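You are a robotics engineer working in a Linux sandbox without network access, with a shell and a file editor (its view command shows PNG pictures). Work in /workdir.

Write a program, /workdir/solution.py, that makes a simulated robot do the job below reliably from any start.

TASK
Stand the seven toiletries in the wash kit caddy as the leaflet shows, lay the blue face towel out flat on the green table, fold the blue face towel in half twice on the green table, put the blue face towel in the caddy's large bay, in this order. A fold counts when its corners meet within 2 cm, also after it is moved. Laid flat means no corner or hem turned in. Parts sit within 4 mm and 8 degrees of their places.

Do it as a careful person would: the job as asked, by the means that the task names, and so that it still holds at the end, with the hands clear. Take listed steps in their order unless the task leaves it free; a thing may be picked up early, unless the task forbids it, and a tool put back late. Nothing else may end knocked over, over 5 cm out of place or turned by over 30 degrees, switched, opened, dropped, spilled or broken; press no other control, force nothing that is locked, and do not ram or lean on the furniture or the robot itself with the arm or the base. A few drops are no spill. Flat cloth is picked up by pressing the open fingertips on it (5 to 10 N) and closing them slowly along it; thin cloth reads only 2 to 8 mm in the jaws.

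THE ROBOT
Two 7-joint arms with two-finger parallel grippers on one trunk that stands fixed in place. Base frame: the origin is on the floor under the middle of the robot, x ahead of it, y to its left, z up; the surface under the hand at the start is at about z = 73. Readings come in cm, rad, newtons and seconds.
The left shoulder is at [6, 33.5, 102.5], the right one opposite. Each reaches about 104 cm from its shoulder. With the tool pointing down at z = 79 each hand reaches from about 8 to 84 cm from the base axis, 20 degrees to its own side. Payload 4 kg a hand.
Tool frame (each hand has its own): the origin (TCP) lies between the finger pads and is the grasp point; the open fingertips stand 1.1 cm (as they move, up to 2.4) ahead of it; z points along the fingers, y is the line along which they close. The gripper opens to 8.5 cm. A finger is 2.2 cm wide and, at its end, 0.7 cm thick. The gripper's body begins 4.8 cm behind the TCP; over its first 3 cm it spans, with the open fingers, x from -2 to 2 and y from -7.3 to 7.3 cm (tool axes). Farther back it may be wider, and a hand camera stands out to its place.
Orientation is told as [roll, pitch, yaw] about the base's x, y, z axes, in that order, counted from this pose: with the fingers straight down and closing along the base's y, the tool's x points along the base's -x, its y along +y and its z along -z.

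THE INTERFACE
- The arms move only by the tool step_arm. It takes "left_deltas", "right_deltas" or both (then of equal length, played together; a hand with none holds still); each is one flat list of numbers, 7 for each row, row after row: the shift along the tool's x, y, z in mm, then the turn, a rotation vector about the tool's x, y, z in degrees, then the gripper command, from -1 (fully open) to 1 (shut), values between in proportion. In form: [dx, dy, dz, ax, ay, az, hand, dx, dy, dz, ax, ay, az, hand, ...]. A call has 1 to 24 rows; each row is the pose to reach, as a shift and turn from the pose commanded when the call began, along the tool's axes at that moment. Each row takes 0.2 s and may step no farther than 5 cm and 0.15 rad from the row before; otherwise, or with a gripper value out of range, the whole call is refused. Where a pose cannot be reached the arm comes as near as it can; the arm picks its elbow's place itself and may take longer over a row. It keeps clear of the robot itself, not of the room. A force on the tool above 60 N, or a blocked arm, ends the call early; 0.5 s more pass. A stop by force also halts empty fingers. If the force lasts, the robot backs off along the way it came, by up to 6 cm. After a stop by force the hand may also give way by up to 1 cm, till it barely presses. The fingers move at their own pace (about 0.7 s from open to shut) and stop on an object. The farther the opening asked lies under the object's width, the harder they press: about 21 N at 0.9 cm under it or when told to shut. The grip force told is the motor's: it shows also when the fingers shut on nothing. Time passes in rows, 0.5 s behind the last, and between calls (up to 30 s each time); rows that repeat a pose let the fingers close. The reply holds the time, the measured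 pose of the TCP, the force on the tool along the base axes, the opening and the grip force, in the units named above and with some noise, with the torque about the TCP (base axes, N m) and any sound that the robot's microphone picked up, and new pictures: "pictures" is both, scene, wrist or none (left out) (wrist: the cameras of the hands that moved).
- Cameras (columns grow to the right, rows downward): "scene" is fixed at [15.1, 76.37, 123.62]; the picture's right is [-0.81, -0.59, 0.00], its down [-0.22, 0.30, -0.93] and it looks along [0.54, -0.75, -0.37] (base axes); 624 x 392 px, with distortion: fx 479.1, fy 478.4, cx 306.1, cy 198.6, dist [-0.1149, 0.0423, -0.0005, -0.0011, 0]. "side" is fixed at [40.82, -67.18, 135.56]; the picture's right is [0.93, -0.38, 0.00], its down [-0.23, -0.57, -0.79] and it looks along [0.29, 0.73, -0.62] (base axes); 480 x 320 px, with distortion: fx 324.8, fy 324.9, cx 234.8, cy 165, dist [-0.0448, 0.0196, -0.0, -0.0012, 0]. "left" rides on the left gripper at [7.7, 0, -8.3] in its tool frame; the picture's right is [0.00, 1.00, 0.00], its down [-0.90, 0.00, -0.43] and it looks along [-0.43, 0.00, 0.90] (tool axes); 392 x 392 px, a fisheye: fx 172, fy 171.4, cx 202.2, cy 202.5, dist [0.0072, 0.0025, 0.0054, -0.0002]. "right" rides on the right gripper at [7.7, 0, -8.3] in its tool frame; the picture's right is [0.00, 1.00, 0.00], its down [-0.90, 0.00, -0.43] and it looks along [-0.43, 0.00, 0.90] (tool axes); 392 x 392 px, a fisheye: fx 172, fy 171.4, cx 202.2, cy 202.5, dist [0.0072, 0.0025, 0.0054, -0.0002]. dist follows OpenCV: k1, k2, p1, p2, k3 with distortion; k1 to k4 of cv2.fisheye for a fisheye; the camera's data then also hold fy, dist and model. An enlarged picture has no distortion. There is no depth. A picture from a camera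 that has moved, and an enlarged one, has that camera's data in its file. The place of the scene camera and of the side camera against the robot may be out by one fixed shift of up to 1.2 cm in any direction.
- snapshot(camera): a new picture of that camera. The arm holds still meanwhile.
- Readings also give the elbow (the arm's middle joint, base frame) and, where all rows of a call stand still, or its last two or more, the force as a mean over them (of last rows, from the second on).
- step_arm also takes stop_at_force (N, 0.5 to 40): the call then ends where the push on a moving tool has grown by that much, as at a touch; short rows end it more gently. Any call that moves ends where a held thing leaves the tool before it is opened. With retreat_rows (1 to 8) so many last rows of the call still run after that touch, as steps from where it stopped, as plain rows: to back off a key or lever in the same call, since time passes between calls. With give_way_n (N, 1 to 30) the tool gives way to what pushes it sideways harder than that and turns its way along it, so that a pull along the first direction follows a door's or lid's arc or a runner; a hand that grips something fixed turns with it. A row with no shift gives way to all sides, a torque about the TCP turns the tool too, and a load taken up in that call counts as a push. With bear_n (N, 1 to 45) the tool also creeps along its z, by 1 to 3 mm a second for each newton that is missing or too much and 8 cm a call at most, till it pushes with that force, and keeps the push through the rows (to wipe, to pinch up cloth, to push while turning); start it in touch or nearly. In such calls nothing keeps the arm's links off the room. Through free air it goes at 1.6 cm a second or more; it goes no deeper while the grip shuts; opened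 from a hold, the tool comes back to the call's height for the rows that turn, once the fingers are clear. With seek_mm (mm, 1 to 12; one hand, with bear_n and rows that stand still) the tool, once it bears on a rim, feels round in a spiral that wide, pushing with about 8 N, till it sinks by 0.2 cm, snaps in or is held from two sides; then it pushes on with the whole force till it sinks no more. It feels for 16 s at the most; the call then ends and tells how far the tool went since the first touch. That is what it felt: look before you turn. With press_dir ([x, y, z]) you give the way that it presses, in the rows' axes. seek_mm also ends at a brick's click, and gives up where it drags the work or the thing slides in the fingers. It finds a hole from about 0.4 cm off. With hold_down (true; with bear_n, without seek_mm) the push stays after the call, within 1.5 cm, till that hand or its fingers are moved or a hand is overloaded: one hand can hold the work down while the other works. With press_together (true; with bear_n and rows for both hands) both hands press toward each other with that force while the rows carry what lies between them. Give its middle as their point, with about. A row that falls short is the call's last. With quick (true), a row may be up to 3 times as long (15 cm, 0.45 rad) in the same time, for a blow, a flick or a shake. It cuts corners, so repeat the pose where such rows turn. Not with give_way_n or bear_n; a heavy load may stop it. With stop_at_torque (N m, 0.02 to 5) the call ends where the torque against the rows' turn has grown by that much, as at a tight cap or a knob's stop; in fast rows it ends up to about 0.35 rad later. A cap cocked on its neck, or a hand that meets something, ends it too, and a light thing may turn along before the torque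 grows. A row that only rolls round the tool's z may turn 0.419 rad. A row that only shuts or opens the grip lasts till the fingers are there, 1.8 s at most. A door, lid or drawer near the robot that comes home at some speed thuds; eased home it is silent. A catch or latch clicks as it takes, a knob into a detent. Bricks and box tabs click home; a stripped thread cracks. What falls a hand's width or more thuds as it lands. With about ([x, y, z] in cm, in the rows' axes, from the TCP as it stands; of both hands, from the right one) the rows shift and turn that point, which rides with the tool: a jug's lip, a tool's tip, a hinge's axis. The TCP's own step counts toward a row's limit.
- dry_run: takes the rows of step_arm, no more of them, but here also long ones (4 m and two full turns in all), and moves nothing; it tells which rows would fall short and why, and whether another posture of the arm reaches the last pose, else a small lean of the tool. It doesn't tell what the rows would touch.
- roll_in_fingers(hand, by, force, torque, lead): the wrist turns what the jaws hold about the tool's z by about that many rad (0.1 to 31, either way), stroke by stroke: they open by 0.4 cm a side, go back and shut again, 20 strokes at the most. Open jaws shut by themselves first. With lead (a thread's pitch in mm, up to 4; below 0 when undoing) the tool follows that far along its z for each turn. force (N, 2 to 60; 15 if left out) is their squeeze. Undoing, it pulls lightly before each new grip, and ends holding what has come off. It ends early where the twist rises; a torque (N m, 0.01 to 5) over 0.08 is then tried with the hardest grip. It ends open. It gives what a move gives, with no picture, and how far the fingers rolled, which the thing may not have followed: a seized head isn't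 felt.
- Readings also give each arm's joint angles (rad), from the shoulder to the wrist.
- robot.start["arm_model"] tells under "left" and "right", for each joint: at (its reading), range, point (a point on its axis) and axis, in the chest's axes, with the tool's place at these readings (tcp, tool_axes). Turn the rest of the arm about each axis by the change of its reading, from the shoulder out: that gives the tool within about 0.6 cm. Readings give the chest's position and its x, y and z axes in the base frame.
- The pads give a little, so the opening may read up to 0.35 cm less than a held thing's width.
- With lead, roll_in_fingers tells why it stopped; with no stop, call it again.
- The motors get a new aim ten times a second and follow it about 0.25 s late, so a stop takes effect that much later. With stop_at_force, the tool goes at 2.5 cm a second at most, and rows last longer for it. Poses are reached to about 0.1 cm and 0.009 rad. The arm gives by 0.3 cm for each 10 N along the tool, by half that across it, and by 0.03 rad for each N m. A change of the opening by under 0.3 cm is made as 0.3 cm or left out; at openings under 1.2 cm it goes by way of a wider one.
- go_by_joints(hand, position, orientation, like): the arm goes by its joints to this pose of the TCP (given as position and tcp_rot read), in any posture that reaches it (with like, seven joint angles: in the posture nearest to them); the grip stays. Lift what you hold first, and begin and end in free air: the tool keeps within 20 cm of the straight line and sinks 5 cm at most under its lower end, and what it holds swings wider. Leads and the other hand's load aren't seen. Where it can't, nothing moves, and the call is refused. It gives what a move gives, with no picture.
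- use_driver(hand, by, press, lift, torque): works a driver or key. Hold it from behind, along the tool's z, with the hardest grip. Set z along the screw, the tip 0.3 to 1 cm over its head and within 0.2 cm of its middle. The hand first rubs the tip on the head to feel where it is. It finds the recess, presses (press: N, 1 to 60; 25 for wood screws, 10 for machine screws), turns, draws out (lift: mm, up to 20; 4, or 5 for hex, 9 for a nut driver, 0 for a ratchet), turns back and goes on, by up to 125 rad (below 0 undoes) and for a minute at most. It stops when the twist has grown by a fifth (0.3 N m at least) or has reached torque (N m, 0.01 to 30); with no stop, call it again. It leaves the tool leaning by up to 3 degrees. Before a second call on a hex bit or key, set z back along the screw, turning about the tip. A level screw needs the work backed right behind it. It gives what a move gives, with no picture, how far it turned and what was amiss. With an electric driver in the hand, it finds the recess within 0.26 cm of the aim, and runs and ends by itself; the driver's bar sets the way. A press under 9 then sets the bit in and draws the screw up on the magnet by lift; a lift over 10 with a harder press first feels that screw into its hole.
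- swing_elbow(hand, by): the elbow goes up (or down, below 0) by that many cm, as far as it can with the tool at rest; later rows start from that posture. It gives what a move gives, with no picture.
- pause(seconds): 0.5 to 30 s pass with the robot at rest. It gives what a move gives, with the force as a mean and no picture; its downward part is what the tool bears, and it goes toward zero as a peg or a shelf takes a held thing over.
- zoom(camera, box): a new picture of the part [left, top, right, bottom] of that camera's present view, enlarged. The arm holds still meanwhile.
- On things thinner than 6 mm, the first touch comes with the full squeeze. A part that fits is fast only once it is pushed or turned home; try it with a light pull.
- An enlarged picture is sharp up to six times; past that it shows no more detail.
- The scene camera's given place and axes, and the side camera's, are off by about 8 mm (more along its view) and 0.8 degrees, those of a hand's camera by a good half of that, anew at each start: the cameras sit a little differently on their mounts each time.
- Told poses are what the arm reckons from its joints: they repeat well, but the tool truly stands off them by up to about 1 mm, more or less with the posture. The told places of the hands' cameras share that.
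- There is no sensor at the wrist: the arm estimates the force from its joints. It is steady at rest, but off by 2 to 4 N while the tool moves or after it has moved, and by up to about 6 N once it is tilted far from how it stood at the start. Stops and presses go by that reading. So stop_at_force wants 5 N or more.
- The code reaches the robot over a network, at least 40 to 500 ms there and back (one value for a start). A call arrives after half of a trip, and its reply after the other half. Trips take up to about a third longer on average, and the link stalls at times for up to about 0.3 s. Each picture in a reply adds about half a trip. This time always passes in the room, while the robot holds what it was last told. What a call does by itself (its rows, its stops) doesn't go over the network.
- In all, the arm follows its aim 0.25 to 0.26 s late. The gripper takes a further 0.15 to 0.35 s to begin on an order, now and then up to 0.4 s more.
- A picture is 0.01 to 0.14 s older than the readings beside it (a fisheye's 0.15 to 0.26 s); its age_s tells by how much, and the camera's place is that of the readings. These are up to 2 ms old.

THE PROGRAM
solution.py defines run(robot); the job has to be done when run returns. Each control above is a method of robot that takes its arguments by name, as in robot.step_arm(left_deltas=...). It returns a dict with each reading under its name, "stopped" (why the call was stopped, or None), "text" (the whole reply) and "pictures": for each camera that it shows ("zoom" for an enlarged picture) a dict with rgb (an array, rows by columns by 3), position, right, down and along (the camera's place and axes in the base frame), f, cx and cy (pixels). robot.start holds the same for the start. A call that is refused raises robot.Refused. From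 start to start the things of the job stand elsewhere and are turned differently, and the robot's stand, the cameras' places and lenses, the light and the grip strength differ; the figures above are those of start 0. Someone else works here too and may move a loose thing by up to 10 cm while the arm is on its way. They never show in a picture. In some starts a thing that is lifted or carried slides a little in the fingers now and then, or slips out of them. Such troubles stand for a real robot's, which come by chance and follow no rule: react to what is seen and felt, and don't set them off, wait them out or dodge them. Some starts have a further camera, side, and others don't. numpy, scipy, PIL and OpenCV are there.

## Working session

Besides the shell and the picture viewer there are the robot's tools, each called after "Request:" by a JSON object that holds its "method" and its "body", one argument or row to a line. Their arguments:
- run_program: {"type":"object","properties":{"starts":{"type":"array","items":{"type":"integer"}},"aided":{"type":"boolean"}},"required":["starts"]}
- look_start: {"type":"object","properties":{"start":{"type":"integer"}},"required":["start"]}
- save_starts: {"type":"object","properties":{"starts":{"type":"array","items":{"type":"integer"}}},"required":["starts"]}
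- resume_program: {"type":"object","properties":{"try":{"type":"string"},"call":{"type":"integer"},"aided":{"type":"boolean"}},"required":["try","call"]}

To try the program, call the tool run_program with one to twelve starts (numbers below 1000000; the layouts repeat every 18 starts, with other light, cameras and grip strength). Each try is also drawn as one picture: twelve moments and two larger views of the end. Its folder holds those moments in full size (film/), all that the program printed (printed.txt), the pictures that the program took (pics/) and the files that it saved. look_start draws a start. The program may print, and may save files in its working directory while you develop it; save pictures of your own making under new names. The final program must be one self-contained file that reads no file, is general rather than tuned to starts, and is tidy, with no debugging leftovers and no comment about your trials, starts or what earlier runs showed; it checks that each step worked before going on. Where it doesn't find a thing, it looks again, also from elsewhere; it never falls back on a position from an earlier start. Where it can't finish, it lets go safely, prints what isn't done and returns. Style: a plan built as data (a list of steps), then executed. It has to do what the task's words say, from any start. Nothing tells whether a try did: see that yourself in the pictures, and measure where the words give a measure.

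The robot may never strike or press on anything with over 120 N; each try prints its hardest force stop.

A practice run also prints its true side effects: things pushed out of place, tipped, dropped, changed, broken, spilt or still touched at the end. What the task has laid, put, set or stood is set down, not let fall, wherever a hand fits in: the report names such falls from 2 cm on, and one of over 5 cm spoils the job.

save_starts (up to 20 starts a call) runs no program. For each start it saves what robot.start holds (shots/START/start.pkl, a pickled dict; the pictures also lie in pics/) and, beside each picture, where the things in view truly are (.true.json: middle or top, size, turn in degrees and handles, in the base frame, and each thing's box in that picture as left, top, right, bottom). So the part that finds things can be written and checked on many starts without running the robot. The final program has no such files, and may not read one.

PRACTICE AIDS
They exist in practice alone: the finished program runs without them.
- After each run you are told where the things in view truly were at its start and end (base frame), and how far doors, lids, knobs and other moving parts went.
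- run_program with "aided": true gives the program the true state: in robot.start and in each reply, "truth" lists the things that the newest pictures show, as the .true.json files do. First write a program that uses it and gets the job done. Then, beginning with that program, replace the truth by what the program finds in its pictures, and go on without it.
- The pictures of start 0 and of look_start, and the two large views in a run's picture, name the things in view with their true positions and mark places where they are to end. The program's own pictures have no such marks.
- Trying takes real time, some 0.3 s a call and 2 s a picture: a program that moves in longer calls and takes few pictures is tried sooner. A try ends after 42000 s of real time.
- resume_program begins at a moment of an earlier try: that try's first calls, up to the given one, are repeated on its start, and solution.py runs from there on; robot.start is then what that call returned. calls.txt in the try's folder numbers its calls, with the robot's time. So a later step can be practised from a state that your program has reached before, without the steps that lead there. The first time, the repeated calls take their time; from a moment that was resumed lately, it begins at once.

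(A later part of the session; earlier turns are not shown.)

Request:
{"method": "run_program", "body": {
  "starts": [234,235,236,237,238,239,240,241,242,243,244,245],
  "aided": true
}}

```text
start 234: the program ran to its end; ended at 1386 s after 745 calls; force stops 1, the hardest at 60 N; side effects: none; picture: runs/015_start234/film.png
truly, at the start (base frame, cm): wash kit caddy middle [68.3, -17.0, 74.2], turned -90.0 degrees; shampoo bottle middle [42.0, -16.0, 77.4], turned -10.0 degrees; cologne bottle middle [73.1, -32.0, 77.4], turned 170.0 degrees; mouthwash bottle middle [41.9, -29.4, 76.9], turned -152.0 degrees; lotion bottle middle [61.0, -31.9, 77.0], turned 88.0 degrees; soap box middle [48.8, -13.9, 76.6], turned -121.0 degrees; toothpaste box middle [50.9, -31.6, 78.2], turned -32.0 degrees; talc box middle [51.5, 11.9, 76.8], turned 148.0 degrees; blue face towel middle [67.7, 12.7, 74.7], its own corners [[66.6, 15.3, 73.3], [58.6, 10.3, 76.1], [74.8, 0.6, 73.3], [75.7, 25.5, 73.6]], 44% lying open; green table top [74.7, 32.0, 73.0], turned -90.0 degrees; caddy's large bay top [73.1, -17.0, 73.4], turned -90.0 degrees; orange plug middle [49.6, -42.2, 73.5], turned 0.0 degrees; green plug middle [45.2, -42.1, 73.6], turned 0.0 degrees; red plug middle [54.2, -42.2, 73.5], turned 0.0 degrees; price block middle [46.2, 30.0, 75.0], turned -90.0 degrees; blue plug middle [58.7, -53.6, 73.6], turned 0.0 degrees
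truly, at the end (base frame, cm): wash kit caddy middle [67.3, -12.7, 74.2], turned -96.0 degrees; shampoo bottle middle [61.1, -5.5, 77.8], turned 17.0 degrees; cologne bottle middle [60.6, -9.8, 77.8], turned 170.0 degrees; mouthwash bottle middle [78.3, -32.3, 74.6], turned 179.0 degrees; lotion bottle middle [59.7, -18.6, 77.4], turned 48.0 degrees; soap box middle [55.8, -5.8, 77.0], turned -97.0 degrees; toothpaste box middle [55.2, -11.9, 78.6], turned 84.0 degrees; talc box middle [57.0, 13.9, 74.1], turned 107.0 degrees; blue face towel middle [54.6, 9.7, 74.1], its own corners [[63.3, -3.6, 75.7], [51.3, -0.1, 73.3], [44.8, 26.3, 74.0], [71.8, 17.2, 73.3]], 73% lying open; green table top [74.7, 32.0, 73.0], turned -90.0 degrees; caddy's large bay top [72.1, -13.2, 73.4], turned -96.0 degrees; price block middle [46.2, 30.0, 75.0], turned -90.0 degrees; yellow t-shirt middle [61.9, 53.0, 75.2], its own corners (two of the hem, then the upper outer ends) [[56.9, 50.6, 73.3], [62.3, 53.6, 73.2], [65.1, 46.8, 73.1], [57.5, 64.5, 73.1]], the middle of its top edge [66.4, 56.5, 73.2], 22% lying open; red plug middle [54.2, -42.2, 73.5], turned 0.0 degrees; orange plug middle [49.6, -42.2, 73.5], turned 0.0 degrees; green plug middle [45.2, -42.1, 73.6], turned 0.0 degrees
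not done: stand the mouthwash bottle in the caddy
not done: stand the talc box in the caddy
not done: lay the towel out flat
not done: fold the towel in half
not done: fold the towel in half again
not done: put the towel in the large bay

start 235: the program ran to its end; ended at 863 s after 542 calls; force stops 0; side effects: none; picture: runs/015_start235/film.png
truly, at the start (base frame, cm): wash kit caddy middle [58.5, -25.0, 74.2], turned -88.0 degrees; shampoo bottle middle [43.1, -8.9, 77.4], turned 22.0 degrees; cologne bottle middle [40.9, -37.6, 77.4], turned -180.0 degrees; mouthwash bottle middle [32.7, -29.9, 76.9], turned 74.0 degrees; lotion bottle middle [62.6, -39.0, 77.0], turned -101.0 degrees; soap box middle [36.2, -21.7, 76.6], turned 105.0 degrees; toothpaste box middle [39.1, -33.3, 78.2], turned 0.0 degrees; talc box middle [36.3, -10.1, 76.8], turned 173.0 degrees; blue face towel middle [56.9, 11.9, 74.8], its own corners [[56.1, 13.5, 73.3], [47.5, 7.4, 75.3], [64.4, 0.3, 73.3], [64.8, 24.4, 73.5]], 41% lying open; green table top [64.7, 27.0, 73.0], turned -90.0 degrees; caddy's large bay top [63.3, -24.8, 73.4], turned -88.0 degrees; price block middle [36.2, 25.0, 75.0], turned -90.0 degrees; red plug middle [44.2, -47.2, 73.5], turned 0.0 degrees; orange plug middle [39.6, -47.2, 73.5], turned 0.0 degrees; green plug middle [35.2, -47.1, 73.6], turned 0.0 degrees; blue plug middle [48.7, -58.6, 73.6], turned 0.0 degrees
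truly, at the end (base frame, cm): wash kit caddy middle [58.5, -25.0, 74.2], turned -88.0 degrees; shampoo bottle middle [51.4, -18.5, 77.8], turned 71.0 degrees; cologne bottle middle [51.6, -23.1, 77.8], turned 177.0 degrees; mouthwash bottle middle [51.7, -27.5, 77.3], turned 63.0 degrees; lotion bottle middle [51.9, -32.0, 77.4], turned 32.0 degrees; soap box middle [46.2, -19.7, 77.0], turned 92.0 degrees; toothpaste box middle [46.5, -25.9, 78.6], turned 92.0 degrees; talc box middle [46.6, -31.3, 77.2], turned -88.0 degrees; blue face towel middle [63.7, -24.6, 74.8], its own corners [[69.8, -32.5, 74.6], [69.7, -32.1, 74.1], [69.6, -31.4, 73.7], [69.7, -31.0, 75.7]], 26% lying open; green table top [64.7, 27.0, 73.0], turned -90.0 degrees; caddy's large bay top [63.3, -24.8, 73.4], turned -88.0 degrees; wash kit leaflet middle [84.6, -19.5, 86.3], turned -90.0 degrees; red plug middle [44.2, -47.2, 73.5], turned 0.0 degrees; yellow t-shirt middle [51.9, 48.0, 75.2], its own corners (two of the hem, then the upper outer ends) [[46.9, 45.7, 73.3], [52.3, 48.6, 73.2], [55.1, 41.8, 73.1], [47.5, 59.5, 73.1]], the middle of its top edge [56.4, 51.5, 73.2], 22% lying open; orange plug middle [39.6, -47.2, 73.5], turned 0.0 degrees; green plug middle [35.2, -47.1, 73.6], turned 0.0 degrees
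all steps are done

start 236: the program ran to its end; ended at 845 s after 521 calls; force stops 0; side effects: none; picture: runs/015_start236/film.png
truly, at the start (base frame, cm): wash kit caddy middle [57.4, -16.0, 74.2], turned -89.0 degrees; shampoo bottle middle [40.8, -1.1, 77.4], turned 1.0 degrees; cologne bottle middle [39.0, -16.7, 77.4], turned 36.0 degrees; mouthwash bottle middle [64.3, -30.3, 76.9], turned -156.0 degrees; lotion bottle middle [37.6, -29.9, 77.0], turned -138.0 degrees; soap box middle [37.1, -9.7, 76.6], turned -42.0 degrees; toothpaste box middle [41.5, 5.9, 78.2], turned -48.0 degrees; talc box middle [37.5, -23.3, 76.8], turned 70.0 degrees; blue face towel middle [53.6, 15.2, 74.7], its own corners [[52.5, 16.9, 73.3], [43.3, 11.5, 75.1], [60.1, 2.4, 73.3], [63.2, 27.4, 73.5]], 44% lying open; green table top [64.7, 32.0, 73.0], turned -90.0 degrees; caddy's large bay top [62.2, -15.9, 73.4], turned -89.0 degrees; price block middle [36.2, 30.0, 75.0], turned -90.0 degrees; red plug middle [44.2, -42.2, 73.5], turned 0.0 degrees; wash kit leaflet middle [84.8, -13.8, 86.3], turned -89.0 degrees; orange plug middle [39.6, -42.2, 73.5], turned 0.0 degrees; green plug middle [35.2, -42.1, 73.6], turned 0.0 degrees
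truly, at the end (base frame, cm): wash kit caddy middle [57.0, -18.2, 74.2], turned -93.0 degrees; shampoo bottle middle [50.5, -11.3, 77.8], turned -1.0 degrees; cologne bottle middle [50.3, -15.7, 77.8], turned 19.0 degrees; mouthwash bottle middle [50.0, -20.1, 77.3], turned -159.0 degrees; lotion bottle middle [49.8, -24.6, 77.4], turned -150.0 degrees; soap box middle [45.2, -11.8, 77.0], turned 86.0 degrees; toothpaste box middle [44.9, -18.0, 78.6], turned -93.0 degrees; talc box middle [54.3, -24.8, 76.5], turned 87.0 degrees; blue face towel middle [62.5, -15.9, 75.1], its own corners [[69.0, -22.9, 74.5], [68.5, -23.1, 73.7], [69.1, -22.1, 73.7], [68.7, -22.5, 76.0]], 24% lying open; green table top [64.7, 32.0, 73.0], turned -90.0 degrees; caddy's large bay top [61.8, -18.5, 73.4], turned -93.0 degrees; wash kit leaflet middle [84.8, -13.8, 86.3], turned -89.0 degrees; yellow t-shirt middle [51.9, 53.0, 75.2], its own corners (two of the hem, then the upper outer ends) [[46.9, 50.7, 73.3], [52.3, 53.6, 73.2], [55.1, 46.8, 73.1], [47.5, 64.5, 73.1]], the middle of its top edge [56.4, 56.5, 73.2], 22% lying open; red plug middle [44.2, -42.2, 73.5], turned 0.0 degrees; price block middle [36.2, 30.0, 75.0], turned -90.0 degrees; orange plug middle [39.6, -42.2, 73.5], turned 0.0 degrees
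not done: stand the talc box in the caddy

start 237: the program ran to its end; ended at 844 s after 528 calls; force stops 0; side effects: none; picture: runs/015_start237/film.png
truly, at the start (base frame, cm): wash kit caddy middle [58.5, -29.1, 74.2], turned -93.0 degrees; shampoo bottle middle [68.4, -43.4, 77.4], turned -44.0 degrees; cologne bottle middle [44.8, -13.1, 77.4], turned 26.0 degrees; mouthwash bottle middle [38.1, -22.8, 76.9], turned -10.0 degrees; lotion bottle middle [32.4, -44.2, 77.0], turned -16.0 degrees; soap box middle [33.1, -13.0, 76.6], turned 93.0 degrees; toothpaste box middle [34.6, -36.3, 78.2], turned -118.0 degrees; talc box middle [40.7, 2.2, 76.8], turned -25.0 degrees; blue face towel middle [59.9, 7.0, 74.7], its own corners [[58.9, 8.7, 73.3], [49.3, 3.5, 74.7], [66.5, -6.6, 73.3], [70.2, 18.6, 73.5]], 46% lying open; green table top [64.7, 22.0, 73.0], turned -90.0 degrees; caddy's large bay top [63.2, -29.4, 73.4], turned -93.0 degrees; price block middle [36.2, 20.0, 75.0], turned -90.0 degrees; red plug middle [44.2, -52.2, 73.5], turned 0.0 degrees; orange plug middle [39.6, -52.2, 73.5], turned 0.0 degrees; green plug middle [35.2, -52.1, 73.6], turned 0.0 degrees; blue plug middle [48.7, -63.5, 73.6], turned 0.0 degrees
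truly, at the end (base frame, cm): wash kit caddy middle [58.5, -29.1, 74.2], turned -93.0 degrees; shampoo bottle middle [51.9, -22.0, 77.8], turned -45.0 degrees; cologne bottle middle [51.6, -26.5, 77.8], turned 25.0 degrees; mouthwash bottle middle [51.4, -31.0, 77.3], turned -11.0 degrees; lotion bottle middle [51.1, -35.5, 77.4], turned 69.0 degrees; soap box middle [46.6, -22.7, 77.0], turned 87.0 degrees; toothpaste box middle [46.3, -28.9, 78.6], turned -93.0 degrees; talc box middle [46.0, -34.3, 77.2], turned 87.0 degrees; blue face towel middle [62.0, -29.4, 74.8], its own corners [[67.6, -37.8, 74.6], [66.6, -37.8, 73.9], [67.2, -37.1, 73.7], [68.0, -36.2, 76.0]], 26% lying open; green table top [64.7, 22.0, 73.0], turned -90.0 degrees; caddy's large bay top [63.2, -29.3, 73.4], turned -93.0 degrees; red plug middle [44.2, -52.2, 73.5], turned 0.0 degrees; yellow t-shirt middle [51.9, 43.0, 75.2], its own corners (two of the hem, then the upper outer ends) [[46.8, 40.7, 73.3], [52.3, 43.6, 73.2], [55.1, 36.8, 73.1], [47.5, 54.5, 73.1]], the middle of its top edge [56.4, 46.5, 73.2], 22% lying open; orange plug middle [39.6, -52.2, 73.5], turned 0.0 degrees; wash kit leaflet middle [86.8, -20.3, 86.3], turned -94.0 degrees; green plug middle [35.2, -52.1, 73.6], turned 0.0 degrees
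all steps are done

start 238: the program ran to its end; ended at 1353 s after 773 calls; force stops 0; side effects: none; picture: runs/015_start238/film.png
truly, at the start (base frame, cm): wash kit caddy middle [63.4, -25.8, 74.2], turned -93.0 degrees; shampoo bottle middle [44.3, -26.0, 77.4], turned 79.0 degrees; cologne bottle middle [38.0, -29.1, 77.4], turned -10.0 degrees; mouthwash bottle middle [73.7, -42.8, 76.9], turned 171.0 degrees; lotion bottle middle [50.5, -39.9, 77.0], turned -23.0 degrees; soap box middle [41.3, -14.3, 76.6], turned -92.0 degrees; toothpaste box middle [41.9, -38.9, 78.2], turned -3.0 degrees; talc box middle [46.0, 1.6, 76.8], turned -122.0 degrees; blue face towel middle [59.4, 6.2, 74.7], its own corners [[58.2, 8.5, 73.3], [49.3, 1.5, 76.8], [62.3, -6.4, 73.3], [70.0, 17.3, 73.5]], 43% lying open; green table top [69.7, 22.0, 73.0], turned -90.0 degrees; caddy's large bay top [68.2, -26.1, 73.4], turned -93.0 degrees; price block middle [41.2, 20.0, 75.0], turned -90.0 degrees; red plug middle [49.2, -52.2, 73.5], turned 0.0 degrees; orange plug middle [44.6, -52.2, 73.5], turned 0.0 degrees; green plug middle [40.2, -52.1, 73.6], turned 0.0 degrees; yellow t-shirt middle [56.9, 43.0, 75.2], its own corners (two of the hem, then the upper outer ends) [[51.9, 40.6, 73.3], [57.3, 43.6, 73.2], [60.1, 36.8, 73.1], [52.5, 54.5, 73.1]], the middle of its top edge [61.4, 46.5, 73.2], 22% lying open
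truly, at the end (base frame, cm): wash kit caddy middle [63.5, -25.9, 74.2], turned -93.0 degrees; shampoo bottle middle [57.0, -18.9, 77.8], turned 93.0 degrees; cologne bottle middle [56.7, -23.4, 77.8], turned -12.0 degrees; mouthwash bottle middle [56.6, -27.8, 77.3], turned -12.0 degrees; lotion bottle middle [56.3, -32.3, 77.4], turned 102.0 degrees; soap box middle [51.7, -19.6, 77.0], turned -93.0 degrees; toothpaste box middle [51.3, -25.8, 78.6], turned 86.0 degrees; talc box middle [51.0, -31.2, 77.2], turned -93.0 degrees; blue face towel middle [68.2, -26.1, 74.8], its own corners [[73.8, -34.1, 74.9], [73.5, -34.6, 74.1], [73.6, -33.9, 73.7], [73.5, -33.0, 76.0]], 25% lying open; green table top [69.7, 22.0, 73.0], turned -90.0 degrees; caddy's large bay top [68.3, -26.1, 73.4], turned -93.0 degrees; wash kit leaflet middle [91.6, -19.9, 86.3], turned -90.0 degrees; red plug middle [49.2, -52.2, 73.5], turned 0.0 degrees; yellow t-shirt middle [56.9, 43.0, 75.2], its own corners (two of the hem, then the upper outer ends) [[51.9, 40.6, 73.3], [57.3, 43.6, 73.2], [60.1, 36.8, 73.1], [52.5, 54.5, 73.1]], the middle of its top edge [61.4, 46.5, 73.2], 22% lying open; orange plug middle [44.6, -52.2, 73.5], turned 0.0 degrees; green plug middle [40.2, -52.1, 73.6], turned 0.0 degrees
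all steps are done

start 239: the program ran to its end; ended at 1558 s after 990 calls; force stops 0; side effects: none; picture: runs/015_start239/film.png
truly, at the start (base frame, cm): wash kit caddy middle [58.3, -27.0, 74.2], turned -90.0 degrees; shampoo bottle middle [36.6, -33.6, 77.4], turned -1.0 degrees; cologne bottle middle [44.3, -41.9, 77.4], turned 39.0 degrees; mouthwash bottle middle [67.0, -42.8, 76.9], turned 49.0 degrees; lotion bottle middle [37.2, -41.5, 77.0], turned -69.0 degrees; soap box middle [35.0, -5.3, 76.6], turned 148.0 degrees; toothpaste box middle [36.0, -16.1, 78.2], turned -170.0 degrees; talc box middle [50.7, -42.9, 76.8], turned 161.0 degrees; blue face towel middle [52.0, 4.5, 74.8], its own corners [[51.5, 6.2, 73.3], [43.2, 0.3, 75.7], [60.4, -6.6, 73.3], [57.8, 18.4, 73.5]], 43% lying open; green table top [64.7, 22.0, 73.0], turned -90.0 degrees; caddy's large bay top [63.1, -27.0, 73.4], turned -90.0 degrees; price block middle [36.2, 20.0, 75.0], turned -90.0 degrees; red plug middle [44.2, -52.2, 73.5], turned 0.0 degrees; orange plug middle [39.6, -52.2, 73.5], turned 0.0 degrees; green plug middle [35.2, -52.1, 73.6], turned 0.0 degrees; blue plug middle [48.7, -63.6, 73.6], turned 0.0 degrees
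truly, at the end (base frame, cm): wash kit caddy middle [58.3, -27.0, 74.2], turned -90.0 degrees; shampoo bottle middle [63.1, -28.3, 77.8], turned -168.0 degrees; cologne bottle middle [51.3, -24.8, 77.8], turned -4.0 degrees; mouthwash bottle middle [51.3, -29.3, 77.3], turned 51.0 degrees; lotion bottle middle [51.3, -33.8, 77.4], turned -66.0 degrees; soap box middle [59.1, -28.5, 75.9], turned 174.0 degrees; toothpaste box middle [46.1, -27.6, 78.6], turned -90.0 degrees; talc box middle [46.2, -33.0, 77.2], turned -90.0 degrees; blue face towel middle [61.5, -5.4, 74.2], its own corners [[68.5, -12.0, 74.8], [68.0, -12.5, 73.8], [68.2, -12.0, 73.3], [67.8, -11.7, 75.4]], 26% lying open; green table top [64.7, 22.0, 73.0], turned -90.0 degrees; caddy's large bay top [63.1, -27.0, 73.4], turned -90.0 degrees; price block middle [36.2, 20.0, 75.0], turned -90.0 degrees; wash kit leaflet middle [84.8, -23.7, 86.3], turned -89.0 degrees; yellow t-shirt middle [51.9, 43.0, 75.2], its own corners (two of the hem, then the upper outer ends) [[46.9, 40.7, 73.3], [52.3, 43.6, 73.2], [55.1, 36.8, 73.1], [47.5, 54.5, 73.1]], the middle of its top edge [56.4, 46.5, 73.2], 22% lying open; red plug middle [44.2, -52.2, 73.5], turned 0.0 degrees; orange plug middle [39.6, -52.2, 73.5], turned 0.0 degrees
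not done: stand the shampoo bottle in the caddy
not done: stand the soap box in the caddy
not done: put the towel in the large bay

start 240: the program ran to its end; ended at 1473 s after 883 calls; force stops 0; side effects: none; picture: runs/015_start240/film.png
truly, at the start (base frame, cm): wash kit caddy middle [63.3, -32.0, 74.2], turned -90.0 degrees; shampoo bottle middle [44.3, -32.8, 77.4], turned -42.0 degrees; cologne bottle middle [39.4, -41.2, 77.4], turned 7.0 degrees; mouthwash bottle middle [71.7, -45.9, 76.9], turned 12.0 degrees; lotion bottle middle [45.2, -43.7, 77.0], turned -156.0 degrees; soap box middle [45.2, -11.3, 76.6], turned 144.0 degrees; toothpaste box middle [43.0, -17.0, 78.2], turned -163.0 degrees; talc box middle [43.0, -21.8, 76.8], turned 161.0 degrees; blue face towel middle [61.6, 0.7, 74.6], its own corners [[60.7, 2.2, 73.3], [52.3, -3.8, 75.3], [69.8, -10.9, 73.3], [69.3, 14.8, 73.5]], 45% lying open; green table top [69.7, 17.0, 73.0], turned -90.0 degrees; caddy's large bay top [68.1, -32.0, 73.4], turned -90.0 degrees; price block middle [41.2, 15.0, 75.0], turned -90.0 degrees; red plug middle [49.2, -57.2, 73.5], turned 0.0 degrees; orange plug middle [44.6, -57.2, 73.5], turned 0.0 degrees; green plug middle [40.2, -57.1, 73.6], turned 0.0 degrees; yellow t-shirt middle [56.9, 38.0, 75.2], its own corners (two of the hem, then the upper outer ends) [[51.9, 35.6, 73.3], [57.3, 38.6, 73.2], [60.1, 31.8, 73.1], [52.5, 49.5, 73.1]], the middle of its top edge [61.4, 41.5, 73.2], 22% lying open
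truly, at the end (base frame, cm): wash kit caddy middle [63.3, -32.1, 74.2], turned -90.0 degrees; shampoo bottle middle [56.4, -25.5, 77.8], turned -40.0 degrees; cologne bottle middle [56.4, -29.9, 77.8], turned -21.0 degrees; mouthwash bottle middle [56.5, -34.3, 77.3], turned 16.0 degrees; lotion bottle middle [56.5, -38.7, 77.4], turned -146.0 degrees; soap box middle [51.2, -26.4, 77.0], turned 89.0 degrees; toothpaste box middle [51.2, -32.6, 78.6], turned -90.0 degrees; talc box middle [59.5, -23.9, 77.1], turned -120.0 degrees; blue face towel middle [51.5, -3.7, 74.2], its own corners [[45.5, -16.1, 74.4], [45.3, 11.5, 73.3], [62.8, -2.0, 74.3], [45.8, -18.7, 74.8]], 48% lying open; green table top [69.7, 17.0, 73.0], turned -90.0 degrees; caddy's large bay top [68.1, -32.1, 73.4], turned -90.0 degrees; price block middle [41.2, 15.0, 75.0], turned -90.0 degrees; yellow t-shirt middle [56.9, 38.0, 75.2], its own corners (two of the hem, then the upper outer ends) [[51.9, 35.6, 73.3], [57.3, 38.6, 73.2], [60.1, 31.8, 73.1], [52.5, 49.5, 73.1]], the middle of its top edge [61.4, 41.5, 73.2], 22% lying open; wash kit leaflet middle [89.5, -28.8, 86.3], turned -92.0 degrees; red plug middle [49.2, -57.2, 73.5], turned 0.0 degrees; orange plug middle [44.6, -57.2, 73.5], turned 0.0 degrees
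not done: stand the talc box in the caddy
not done: lay the towel out flat
not done: fold the towel in half
not done: fold the towel in half again
not done: put the towel in the large bay

start 241: the program ran to its end; ended at 1437 s after 938 calls; force stops 0; side effects: none; picture: runs/015_start241/film.png
truly, at the start (base frame, cm): wash kit caddy middle [53.3, -22.0, 74.2], turned -90.0 degrees; shampoo bottle middle [49.2, -36.3, 77.4], turned -49.0 degrees; cologne bottle middle [32.7, -12.3, 77.4], turned 33.0 degrees; mouthwash bottle middle [27.9, -31.3, 76.9], turned 169.0 degrees; lotion bottle middle [35.5, -37.4, 77.0], turned -63.0 degrees; soap box middle [34.1, -29.9, 76.6], turned -82.0 degrees; toothpaste box middle [33.5, -18.9, 78.2], turned 113.0 degrees; talc box middle [33.1, 7.1, 76.8], turned 122.0 degrees; blue face towel middle [45.9, 9.2, 74.7], its own corners [[44.8, 10.5, 73.4], [36.7, 3.6, 75.1], [54.8, -1.8, 73.3], [52.9, 23.4, 73.5]], 44% lying open; green table top [59.7, 27.0, 73.0], turned -90.0 degrees; caddy's large bay top [58.1, -22.0, 73.4], turned -90.0 degrees; red plug middle [39.2, -47.2, 73.5], turned 0.0 degrees; price block middle [31.2, 25.0, 75.0], turned -90.0 degrees; orange plug middle [34.6, -47.2, 73.5], turned 0.0 degrees; green plug middle [30.2, -47.1, 73.6], turned 0.0 degrees; blue plug middle [43.7, -58.6, 73.6], turned 0.0 degrees
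truly, at the end (base frame, cm): wash kit caddy middle [53.3, -22.0, 74.2], turned -90.0 degrees; shampoo bottle middle [46.5, -15.4, 77.8], turned -47.0 degrees; cologne bottle middle [46.4, -19.8, 77.8], turned 49.0 degrees; mouthwash bottle middle [58.1, -23.4, 77.3], turned -17.0 degrees; lotion bottle middle [46.5, -28.7, 77.4], turned -61.0 degrees; soap box middle [41.2, -16.4, 77.0], turned 90.0 degrees; toothpaste box middle [41.2, -22.6, 78.6], turned 90.0 degrees; talc box middle [41.1, -28.0, 77.2], turned 90.0 degrees; blue face towel middle [59.4, 11.1, 74.2], its own corners [[65.6, 3.4, 74.6], [65.7, 3.5, 73.8], [65.7, 4.3, 73.3], [64.9, 4.1, 75.6]], 26% lying open; green table top [59.7, 27.0, 73.0], turned -90.0 degrees; caddy's large bay top [58.1, -22.0, 73.4], turned -90.0 degrees; yellow t-shirt middle [46.9, 48.0, 75.2], its own corners (two of the hem, then the upper outer ends) [[41.9, 45.7, 73.3], [47.3, 48.6, 73.2], [50.1, 41.8, 73.1], [42.5, 59.5, 73.1]], the middle of its top edge [51.4, 51.5, 73.2], 22% lying open; price block middle [31.2, 25.0, 75.0], turned -90.0 degrees; wash kit leaflet middle [80.5, -19.0, 86.3], turned -89.0 degrees
not done: stand the mouthwash bottle in the caddy
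not done: put the towel in the large bay

start 242: the program ran to its end; ended at 1911 s after 1049 calls; force stops 0; side effects: none; picture: runs/015_start242/film.png
truly, at the start (base frame, cm): wash kit caddy middle [59.0, -26.5, 74.2], turned -93.0 degrees; shampoo bottle middle [33.8, -31.2, 77.4], turned -143.0 degrees; cologne bottle middle [43.6, -41.6, 77.4], turned -38.0 degrees; mouthwash bottle middle [39.4, -19.7, 76.9], turned 1.0 degrees; lotion bottle middle [50.6, -42.6, 77.0], turned 1.0 degrees; soap box middle [38.1, -9.8, 76.6], turned 73.0 degrees; toothpaste box middle [33.8, -24.3, 78.2], turned -179.0 degrees; talc box middle [40.1, -35.9, 76.8], turned 21.0 degrees; blue face towel middle [50.4, 1.6, 74.7], its own corners [[49.8, 4.4, 73.4], [40.3, -5.2, 75.8], [52.6, -10.2, 73.3], [60.4, 12.4, 73.3]], 41% lying open; green table top [64.7, 22.0, 73.0], turned -90.0 degrees; caddy's large bay top [63.8, -26.7, 73.4], turned -93.0 degrees; red plug middle [44.2, -52.2, 73.5], turned 0.0 degrees; orange plug middle [39.6, -52.2, 73.5], turned 0.0 degrees; price block middle [36.2, 20.0, 75.0], turned -90.0 degrees; blue plug middle [48.7, -63.6, 73.6], turned 0.0 degrees; green plug middle [35.2, -52.1, 73.6], turned 0.0 degrees
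truly, at the end (base frame, cm): wash kit caddy middle [59.0, -26.5, 74.2], turned -93.0 degrees; shampoo bottle middle [68.8, -25.1, 74.7], turned -38.0 degrees; cologne bottle middle [52.3, -24.0, 77.8], turned -76.0 degrees; mouthwash bottle middle [52.0, -28.5, 77.3], turned -2.0 degrees; lotion bottle middle [51.7, -32.9, 77.4], turned 4.0 degrees; soap box middle [59.6, -24.7, 74.5], turned 125.0 degrees; toothpaste box middle [46.9, -26.5, 78.6], turned -93.0 degrees; talc box middle [46.7, -31.9, 77.2], turned 87.0 degrees; blue face towel middle [62.1, -5.2, 74.2], its own corners [[68.4, -13.1, 74.6], [68.4, -12.7, 73.9], [68.2, -12.1, 73.3], [68.2, -11.6, 75.3]], 27% lying open; green table top [64.7, 22.0, 73.0], turned -90.0 degrees; caddy's large bay top [63.8, -26.7, 73.4], turned -93.0 degrees; price block middle [36.2, 20.0, 75.0], turned -90.0 degrees; wash kit leaflet middle [86.2, -20.6, 86.3], turned -90.0 degrees; yellow t-shirt middle [51.9, 43.0, 75.2], its own corners (two of the hem, then the upper outer ends) [[46.9, 40.7, 73.3], [52.3, 43.6, 73.2], [55.1, 36.8, 73.1], [47.5, 54.5, 73.1]], the middle of its top edge [56.4, 46.5, 73.2], 22% lying open; red plug middle [44.2, -52.2, 73.5], turned 0.0 degrees; orange plug middle [39.6, -52.2, 73.5], turned 0.0 degrees
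not done: stand the shampoo bottle in the caddy
not done: stand the soap box in the caddy
not done: put the towel in the large bay

start 243: the program ran to its end; ended at 908 s after 598 calls; force stops 0; side effects: none; picture: runs/015_start243/film.png
truly, at the start (base frame, cm): wash kit caddy middle [59.0, -15.4, 74.2], turned -87.0 degrees; shampoo bottle middle [37.7, -7.4, 77.4], turned 155.0 degrees; cologne bottle middle [42.7, -34.1, 77.4], turned 90.0 degrees; mouthwash bottle middle [72.5, -31.2, 76.9], turned -121.0 degrees; lotion bottle middle [30.2, -11.2, 77.0], turned -123.0 degrees; soap box middle [37.9, 8.8, 76.6], turned -172.0 degrees; toothpaste box middle [38.2, -15.6, 78.2], turned -158.0 degrees; talc box middle [36.6, -25.3, 76.8], turned 96.0 degrees; blue face towel middle [57.4, 18.4, 74.9], its own corners [[56.3, 20.0, 73.3], [48.0, 13.5, 74.6], [66.3, 7.0, 73.3], [65.1, 30.9, 73.4]], 40% lying open; green table top [64.7, 32.0, 73.0], turned -90.0 degrees; caddy's large bay top [63.8, -15.2, 73.4], turned -87.0 degrees; price block middle [36.2, 30.0, 75.0], turned -90.0 degrees; red plug middle [44.2, -42.2, 73.5], turned 0.0 degrees; orange plug middle [39.6, -42.2, 73.5], turned 0.0 degrees; green plug middle [35.2, -42.1, 73.6], turned 0.0 degrees; wash kit leaflet middle [87.1, -6.6, 86.3], turned -89.0 degrees
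truly, at the end (base frame, cm): wash kit caddy middle [59.0, -15.4, 74.2], turned -87.0 degrees; shampoo bottle middle [51.7, -9.3, 77.8], turned 167.0 degrees; cologne bottle middle [51.9, -13.7, 77.8], turned 87.0 degrees; mouthwash bottle middle [52.2, -18.2, 77.3], turned -123.0 degrees; lotion bottle middle [52.4, -21.1, 79.4], turned -122.0 degrees; soap box middle [46.5, -10.5, 77.0], turned -87.0 degrees; toothpaste box middle [46.9, -16.7, 78.6], turned -87.0 degrees; talc box middle [47.2, -22.0, 77.2], turned 93.0 degrees; blue face towel middle [63.7, -15.3, 74.8], its own corners [[70.3, -22.5, 74.9], [69.9, -23.2, 74.2], [69.8, -22.6, 73.7], [70.6, -21.4, 76.0]], 25% lying open; green table top [64.7, 32.0, 73.0], turned -90.0 degrees; caddy's large bay top [63.8, -15.2, 73.4], turned -87.0 degrees; yellow t-shirt middle [51.9, 53.0, 75.2], its own corners (two of the hem, then the upper outer ends) [[46.9, 50.7, 73.3], [52.3, 53.6, 73.2], [55.1, 46.8, 73.1], [47.5, 64.5, 73.1]], the middle of its top edge [56.4, 56.5, 73.2], 22% lying open; wash kit leaflet middle [87.1, -6.6, 86.3], turned -89.0 degrees; price block middle [36.2, 30.0, 75.0], turned -90.0 degrees; red plug middle [44.2, -42.2, 73.5], turned 0.0 degrees; orange plug middle [39.6, -42.2, 73.5], turned 0.0 degrees
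not done: stand the lotion bottle in the caddy

start 244: the program ran to its end; ended at 1902 s after 1124 calls; force stops 0; side effects: none; picture: runs/015_start244/film.png
truly, at the start (base frame, cm): wash kit caddy middle [53.5, -16.2, 74.2], turned -91.0 degrees; shampoo bottle middle [55.6, -30.0, 77.4], turned 26.0 degrees; cologne bottle middle [40.2, -31.0, 77.4], turned 104.0 degrees; mouthwash bottle middle [32.1, -28.6, 76.9], turned -29.0 degrees; lotion bottle middle [61.9, -32.8, 77.0], turned -137.0 degrees; soap box middle [33.7, -3.9, 76.6], turned -170.0 degrees; toothpaste box middle [34.2, -14.1, 78.2], turned 72.0 degrees; talc box middle [49.3, -31.2, 76.8], turned -128.0 degrees; blue face towel middle [46.7, 16.0, 74.8], its own corners [[46.6, 18.9, 73.3], [35.7, 9.8, 75.3], [48.3, 3.9, 73.3], [57.1, 25.3, 73.3]], 41% lying open; green table top [59.7, 32.0, 73.0], turned -90.0 degrees; caddy's large bay top [58.3, -16.3, 73.4], turned -91.0 degrees; red plug middle [39.2, -42.2, 73.5], turned 0.0 degrees; wash kit leaflet middle [80.1, -13.9, 86.3], turned -88.0 degrees; price block middle [31.2, 30.0, 75.0], turned -90.0 degrees; orange plug middle [34.6, -42.2, 73.5], turned 0.0 degrees; green plug middle [30.2, -42.1, 73.6], turned 0.0 degrees
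truly, at the end (base frame, cm): wash kit caddy middle [56.9, -11.5, 74.4], turned -95.0 degrees; shampoo bottle middle [53.9, -16.3, 74.9], turned -6.0 degrees; cologne bottle middle [50.3, -8.9, 78.0], turned 60.0 degrees; mouthwash bottle middle [49.9, -13.3, 77.4], turned -36.0 degrees; lotion bottle middle [49.5, -17.7, 77.5], turned -144.0 degrees; soap box middle [45.5, -4.8, 77.3], turned -95.0 degrees; toothpaste box middle [44.8, -11.1, 78.8], turned 85.0 degrees; talc box middle [59.0, -16.6, 74.6], turned -95.0 degrees; blue face towel middle [50.2, 12.5, 73.3], its own corners [[35.9, 27.3, 73.8], [64.2, 25.2, 73.3], [62.7, -1.7, 75.5], [38.1, -1.4, 73.3]], 95% lying open; green table top [59.7, 32.0, 73.0], turned -90.0 degrees; caddy's large bay top [61.7, -11.9, 73.6], turned -95.0 degrees; price block middle [31.8, 30.1, 75.0], turned -91.0 degrees; yellow t-shirt middle [46.9, 53.0, 75.2], its own corners (two of the hem, then the upper outer ends) [[41.9, 50.7, 73.3], [47.3, 53.6, 73.2], [50.1, 46.8, 73.1], [42.5, 64.5, 73.1]], the middle of its top edge [51.4, 56.5, 73.2], 22% lying open; wash kit leaflet middle [81.6, -13.8, 86.3], turned -89.0 degrees; red plug middle [39.2, -42.2, 73.5], turned 0.0 degrees
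not done: stand the shampoo bottle in the caddy
not done: stand the talc box in the caddy
not done: lay the towel out flat
not done: fold the towel in half
not done: fold the towel in half again
not done: put the towel in the large bay

start 245: the program ran to its end; ended at 1515 s after 990 calls; force stops 0; side effects: none; picture: runs/015_start245/film.png
truly, at the start (base frame, cm): wash kit caddy middle [61.2, -27.8, 74.2], turned -91.0 degrees; shampoo bottle middle [41.6, -20.9, 77.4], turned -126.0 degrees; cologne bottle middle [43.1, -37.7, 77.4], turned 136.0 degrees; mouthwash bottle middle [46.6, -43.7, 76.9], turned 43.0 degrees; lotion bottle middle [64.1, -43.2, 77.0], turned -110.0 degrees; soap box middle [47.3, -13.2, 76.6], turned 159.0 degrees; toothpaste box middle [40.8, 7.6, 78.2], turned -100.0 degrees; talc box middle [40.9, -5.8, 76.8], turned 71.0 degrees; blue face towel middle [63.6, 0.5, 74.8], its own corners [[62.7, 2.5, 73.3], [53.7, -3.5, 75.1], [70.8, -11.8, 73.3], [72.8, 12.2, 73.3]], 41% lying open; green table top [69.7, 22.0, 73.0], turned -90.0 degrees; caddy's large bay top [66.0, -27.9, 73.4], turned -91.0 degrees; red plug middle [49.2, -52.2, 73.5], turned 0.0 degrees; orange plug middle [44.6, -52.2, 73.5], turned 0.0 degrees; price block middle [41.2, 20.0, 75.0], turned -90.0 degrees; green plug middle [40.2, -52.1, 73.6], turned 0.0 degrees; blue plug middle [53.7, -63.5, 73.6], turned 0.0 degrees
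truly, at the end (base frame, cm): wash kit caddy middle [61.2, -27.8, 74.2], turned -91.0 degrees; shampoo bottle middle [54.5, -20.9, 77.8], turned -126.0 degrees; cologne bottle middle [54.4, -25.5, 77.8], turned 136.0 degrees; mouthwash bottle middle [65.0, -27.9, 77.3], turned 42.0 degrees; lotion bottle middle [54.1, -34.4, 77.4], turned -109.0 degrees; soap box middle [49.2, -21.9, 77.0], turned -91.0 degrees; toothpaste box middle [49.2, -28.2, 78.6], turned -91.0 degrees; talc box middle [49.0, -33.5, 77.2], turned 89.0 degrees; blue face towel middle [55.7, 4.2, 73.5], its own corners [[43.2, 17.2, 73.7], [42.9, -11.1, 73.4], [71.0, -7.2, 73.3], [66.3, 17.4, 73.3]], 91% lying open; green table top [69.7, 22.0, 73.0], turned -90.0 degrees; caddy's large bay top [66.0, -27.9, 73.4], turned -91.0 degrees; price block middle [41.8, 19.7, 75.0], turned -91.0 degrees; yellow t-shirt middle [56.9, 43.0, 75.2], its own corners (two of the hem, then the upper outer ends) [[51.8, 40.7, 73.3], [57.3, 43.6, 73.2], [60.1, 36.8, 73.1], [52.5, 54.5, 73.1]], the middle of its top edge [61.4, 46.5, 73.2], 22% lying open; wash kit leaflet middle [91.7, -22.0, 86.3], turned -91.0 degrees; red plug middle [49.2, -52.2, 73.5], turned 0.0 degrees; orange plug middle [44.6, -52.2, 73.5], turned 0.0 degrees
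not done: stand the mouthwash bottle in the caddy
not done: lay the towel out flat
not done: fold the towel in half
not done: fold the towel in half again
not done: put the towel in the large bay
```

```bash
cd /workdir; for s in 245 240; do echo "=== $s"; sed -n '/^work place/,$p' runs/015_start$s/log.txt | grep -E "^(work|PRINT|ENDS|rectangle|GRIPS|span|TOWEL)" | sed -E 's/quad.*//' | cut -c1-170 | head -42; done
```

```text
=== 245
work place [55.    0.48]
TOWEL  find_towel c2 [ 70.8 -11.8  73.3] d0 [-8.1 14.3  0. ] d1 [-17.1   8.3   1.8] d3 [ 2. 24.  0.] top 78.4 open 0.41 
ENDS {'left': (3, 0.11), 'right': (2, 0.02)}
GRIPS [0.68, 0.59]
span 19.27 stopped in row 6 (left hand): the force on the tool changed by as much as was asked; the commanded pose now lies on the row's line, as far along as the tool go
TOWEL  lay_out c2 [71.  -7.2 73.3] d0 [-28.4  24.7   0.4] d1 [-28.1  -3.9   0.1] d3 [-4.7 24.6  0. ] top 76.2 open 0.92 
rectangle [ 0.64  0.21 -5.33 -1.83 -1.31 -2.32] 0.936
PRINT lay the towel out flat: the check failed
ENDS {'left': (0, 0.81), 'right': (1, 0.17)}
PRINT lay the towel out flat: something is in the way of the fingers
work place [58.    1.98]
TOWEL  find_towel c2 [71.  -7.2 73.3] d0 [-28.2  24.6   0.4] d1 [-28.1  -3.9   0.1] d3 [-4.7 24.6  0. ] top 76.2 open 0.92 
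ENDS {'left': (0, 0.91), 'right': (1, 0.17)}
PRINT lay the towel out flat: something is in the way of the fingers
work place [58.    1.98]
TOWEL  find_towel c2 [71.  -7.2 73.3] d0 [-28.1  24.5   0.4] d1 [-28.1  -3.9   0.1] d3 [-4.7 24.6  0. ] top 76.2 open 0.92 
ENDS {'left': (0, 0.87), 'right': (1, 0.17)}
PRINT lay the towel out flat: something is in the way of the fingers
work place [58.    1.98]
TOWEL  find_towel c2 [71.  -7.2 73.3] d0 [-28.1  24.5   0.4] d1 [-28.1  -3.9   0.1] d3 [-4.7 24.6  0. ] top 76.2 open 0.92 
ENDS {'left': (0, 0.99), 'right': (1, 0.16)}
PRINT lay the towel out flat: something is in the way of the fingers
work place [58.    1.98]
TOWEL  find_towel c2 [71.  -7.2 73.3] d0 [-28.   24.5   0.4] d1 [-28.1  -3.9   0.1] d3 [-4.7 24.6  0. ] top 76.2 open 0.92 
ENDS {'left': (0, 0.91), 'right': (1, 0.18)}
PRINT lay the towel out flat: something is in the way of the fingers
work place [58.25  1.98]
TOWEL  find_towel c2 [71.  -7.2 73.3] d0 [-27.9  24.4   0.4] d1 [-28.1  -3.9   0.1] d3 [-4.7 24.6  0. ] top 76.2 open 0.92 
ENDS {'left': (0, 1.02), 'right': (1, 0.11)}
PRINT lay the towel out flat: something is in the way of the fingers
work place [58.25  1.98]
TOWEL  find_towel c2 [71.  -7.2 73.3] d0 [-27.8  24.4   0.4] d1 [-28.1  -3.9   0.1] d3 [-4.7 24.6  0. ] top 76.2 open 0.91 
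ENDS {'left': (0, 1.06), 'right': (1, 0.17)}
PRINT lay the towel out flat: something is in the way of the fingers
work place [58.25  1.98]
TOWEL  find_towel c2 [71.  -7.2 73.3] d0 [-27.8  24.4   0.4] d1 [-28.1  -3.9   0.1] d3 [-4.7 24.6  0. ] top 76.2 open 0.91 
PRINT not done: stand the mouthwash bottle in the caddy
PRINT not done: lay the towel out flat
PRINT not done: fold the towel in half
PRINT not done: fold the towel in half again
PRINT not done: put the towel in the large bay
=== 240
work place [58.5  -2.79]
TOWEL  find_towel c2 [ 69.8 -10.9  73.3] d0 [-9.1 13.1  0. ] d1 [-17.5   7.1   2. ] d3 [-0.5 25.7  0.2] top 78.0 open 0.45 
ENDS {'left': (3, 0.04), 'right': (2, 0.07)}
GRIPS [0.77, 0.64]
span 22.59 None
TOWEL  lay_out c2 [ 72.  -18.6  73.3] d0 [-25.8  30.5   0.2] d1 [-28.1   2.2   0.2] d3 [ 2.5 27.6  0.6] top 73.9 open 1.0 
rectangle [-0.33  0.22 -0.86  0.44 -0.05 -0.23] 1.011
PRINT lay the towel out flat: the check failed
ENDS {'left': (0, 0.18), 'right': (1, 0.27)}
GRIPS [0.58, 0.29]
span 25.369999999999997 None
TOWEL  lay_out c2 [ 70.9 -17.3  73.3] d0 [-28.2  28.2   0. ] d1 [-28.4   0.2   0.1] d3 [ 0.6 28.5  0.6] top 73.9 open 0.98 
rectangle [-0.69  0.22 -0.16  0.74 -0.2   0.25] 1.014
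rectangle [-0.69  0.22 -0.16  0.74 -0.2   0.25] 1.014
GRIPS [0.58, 0.29]
TOWEL hang fold_away c2 [ 71.1 -17.   73.3] d0 [-2.6 27.4  1.1] d1 [-2.7 -0.4  3.1] d3 [ 0.3 28.3  0.4] top 76.4 open 0.51 
TOWEL  fold_away c2 [ 71.2 -17.2  73.3] d0 [ 0.7 27.4  1.4] d1 [ 0.  -0.6  0.7] d3 [ 0.4 28.4  0.4] top 74.8 open 0.52 
rectangle [-0.32  0.18 -0.08 -0.32 -0.21 -0.11] 1.005
rectangle [-0.32  0.18 -0.08 -0.32 -0.21 -0.11] 1.005
GRIPS [0.67]
TOWEL hang fold_across c2 [ 71.3 -17.1  73.3] d0 [-0.6  2.6  5.4] d1 [ 0.  -0.6  0.7] d3 [-4.1  6.2  3.4] top 78.7 open 0.25 
TOWEL  fold_across c2 [ 71.1 -17.3  73.3] d0 [-0.2 -1.3  1.1] d1 [ 0.1 -0.6  0.5] d3 [-0.5 -0.2  2.3] top 76.0 open 0.27 
rectangle [-1.86  0.73 -0.31  0.44 -0.32 -0.22] 1.01
PRINT fold the towel in half again: the check failed
rectangle [-16.36   0.43 -14.81   0.14  -9.65  -9.56] 0.5
rectangle [-15.96 -13.47 -14.41 -13.76 -15.71 -15.62] 0.26
ENDS {'left': (2, 13.24), 'right': (0, 0.44)}
GRIPS [0.9, 0.8]
PRINT lay the towel out flat: stopped in row 3 (left hand): the arm was blocked; the commanded pose is now the measured one
work place [58.25 -3.04]
TOWEL  find_towel c2 [44.1 -0.7 73.3] d0 [ 0.7 -8.6  0. ] d1 [-0.5 -0.8  0.4] d3 [ 0.5 -6.9  1.1] top 80.4 open 0.25 
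ENDS {'left': (2, 13.43), 'right': (0, 10.41)}
GRIPS [0.38, 0.61]
PRINT lay the towel out flat: stopped in row 2 (right hand): the held thing left the tool; the commanded pose is now the measured one
work place [58.25 -3.04]
TOWEL  find_towel c2 [69.6 16.8 73.3] d0 [  3.8 -12.8   0. ] d1 [ 1.6 -6.2  0. ] d3 [  1.6 -21.7   0. ] top 80.0 open 0.24 
ENDS {'left': (2, 0.28), 'right': (3, 0.03)}
GRIPS [1.12, 0.45]
span 24.549999999999997 None
TOWEL  lay_out c2 [44.2  7.6 74.2] d0 [  5.8 -20.1  -0.9] d1 [-0.6 -4.9 -0.9] d3 [  5.3 -19.5   0.5] top 78.7 open 0.31 
TOWEL  lay_out c2 [44.2  7.6 74.2] d0 [  5.8 -20.1  -0.9] d1 [-0.6 -4.9 -0.9] d3 [  5.3 -19.5   0.5] top 78.7 open 0.31 
rectangle [-11.19 -15.58 -14.68 -13.21 -12.32 -17.93] 0.3
```

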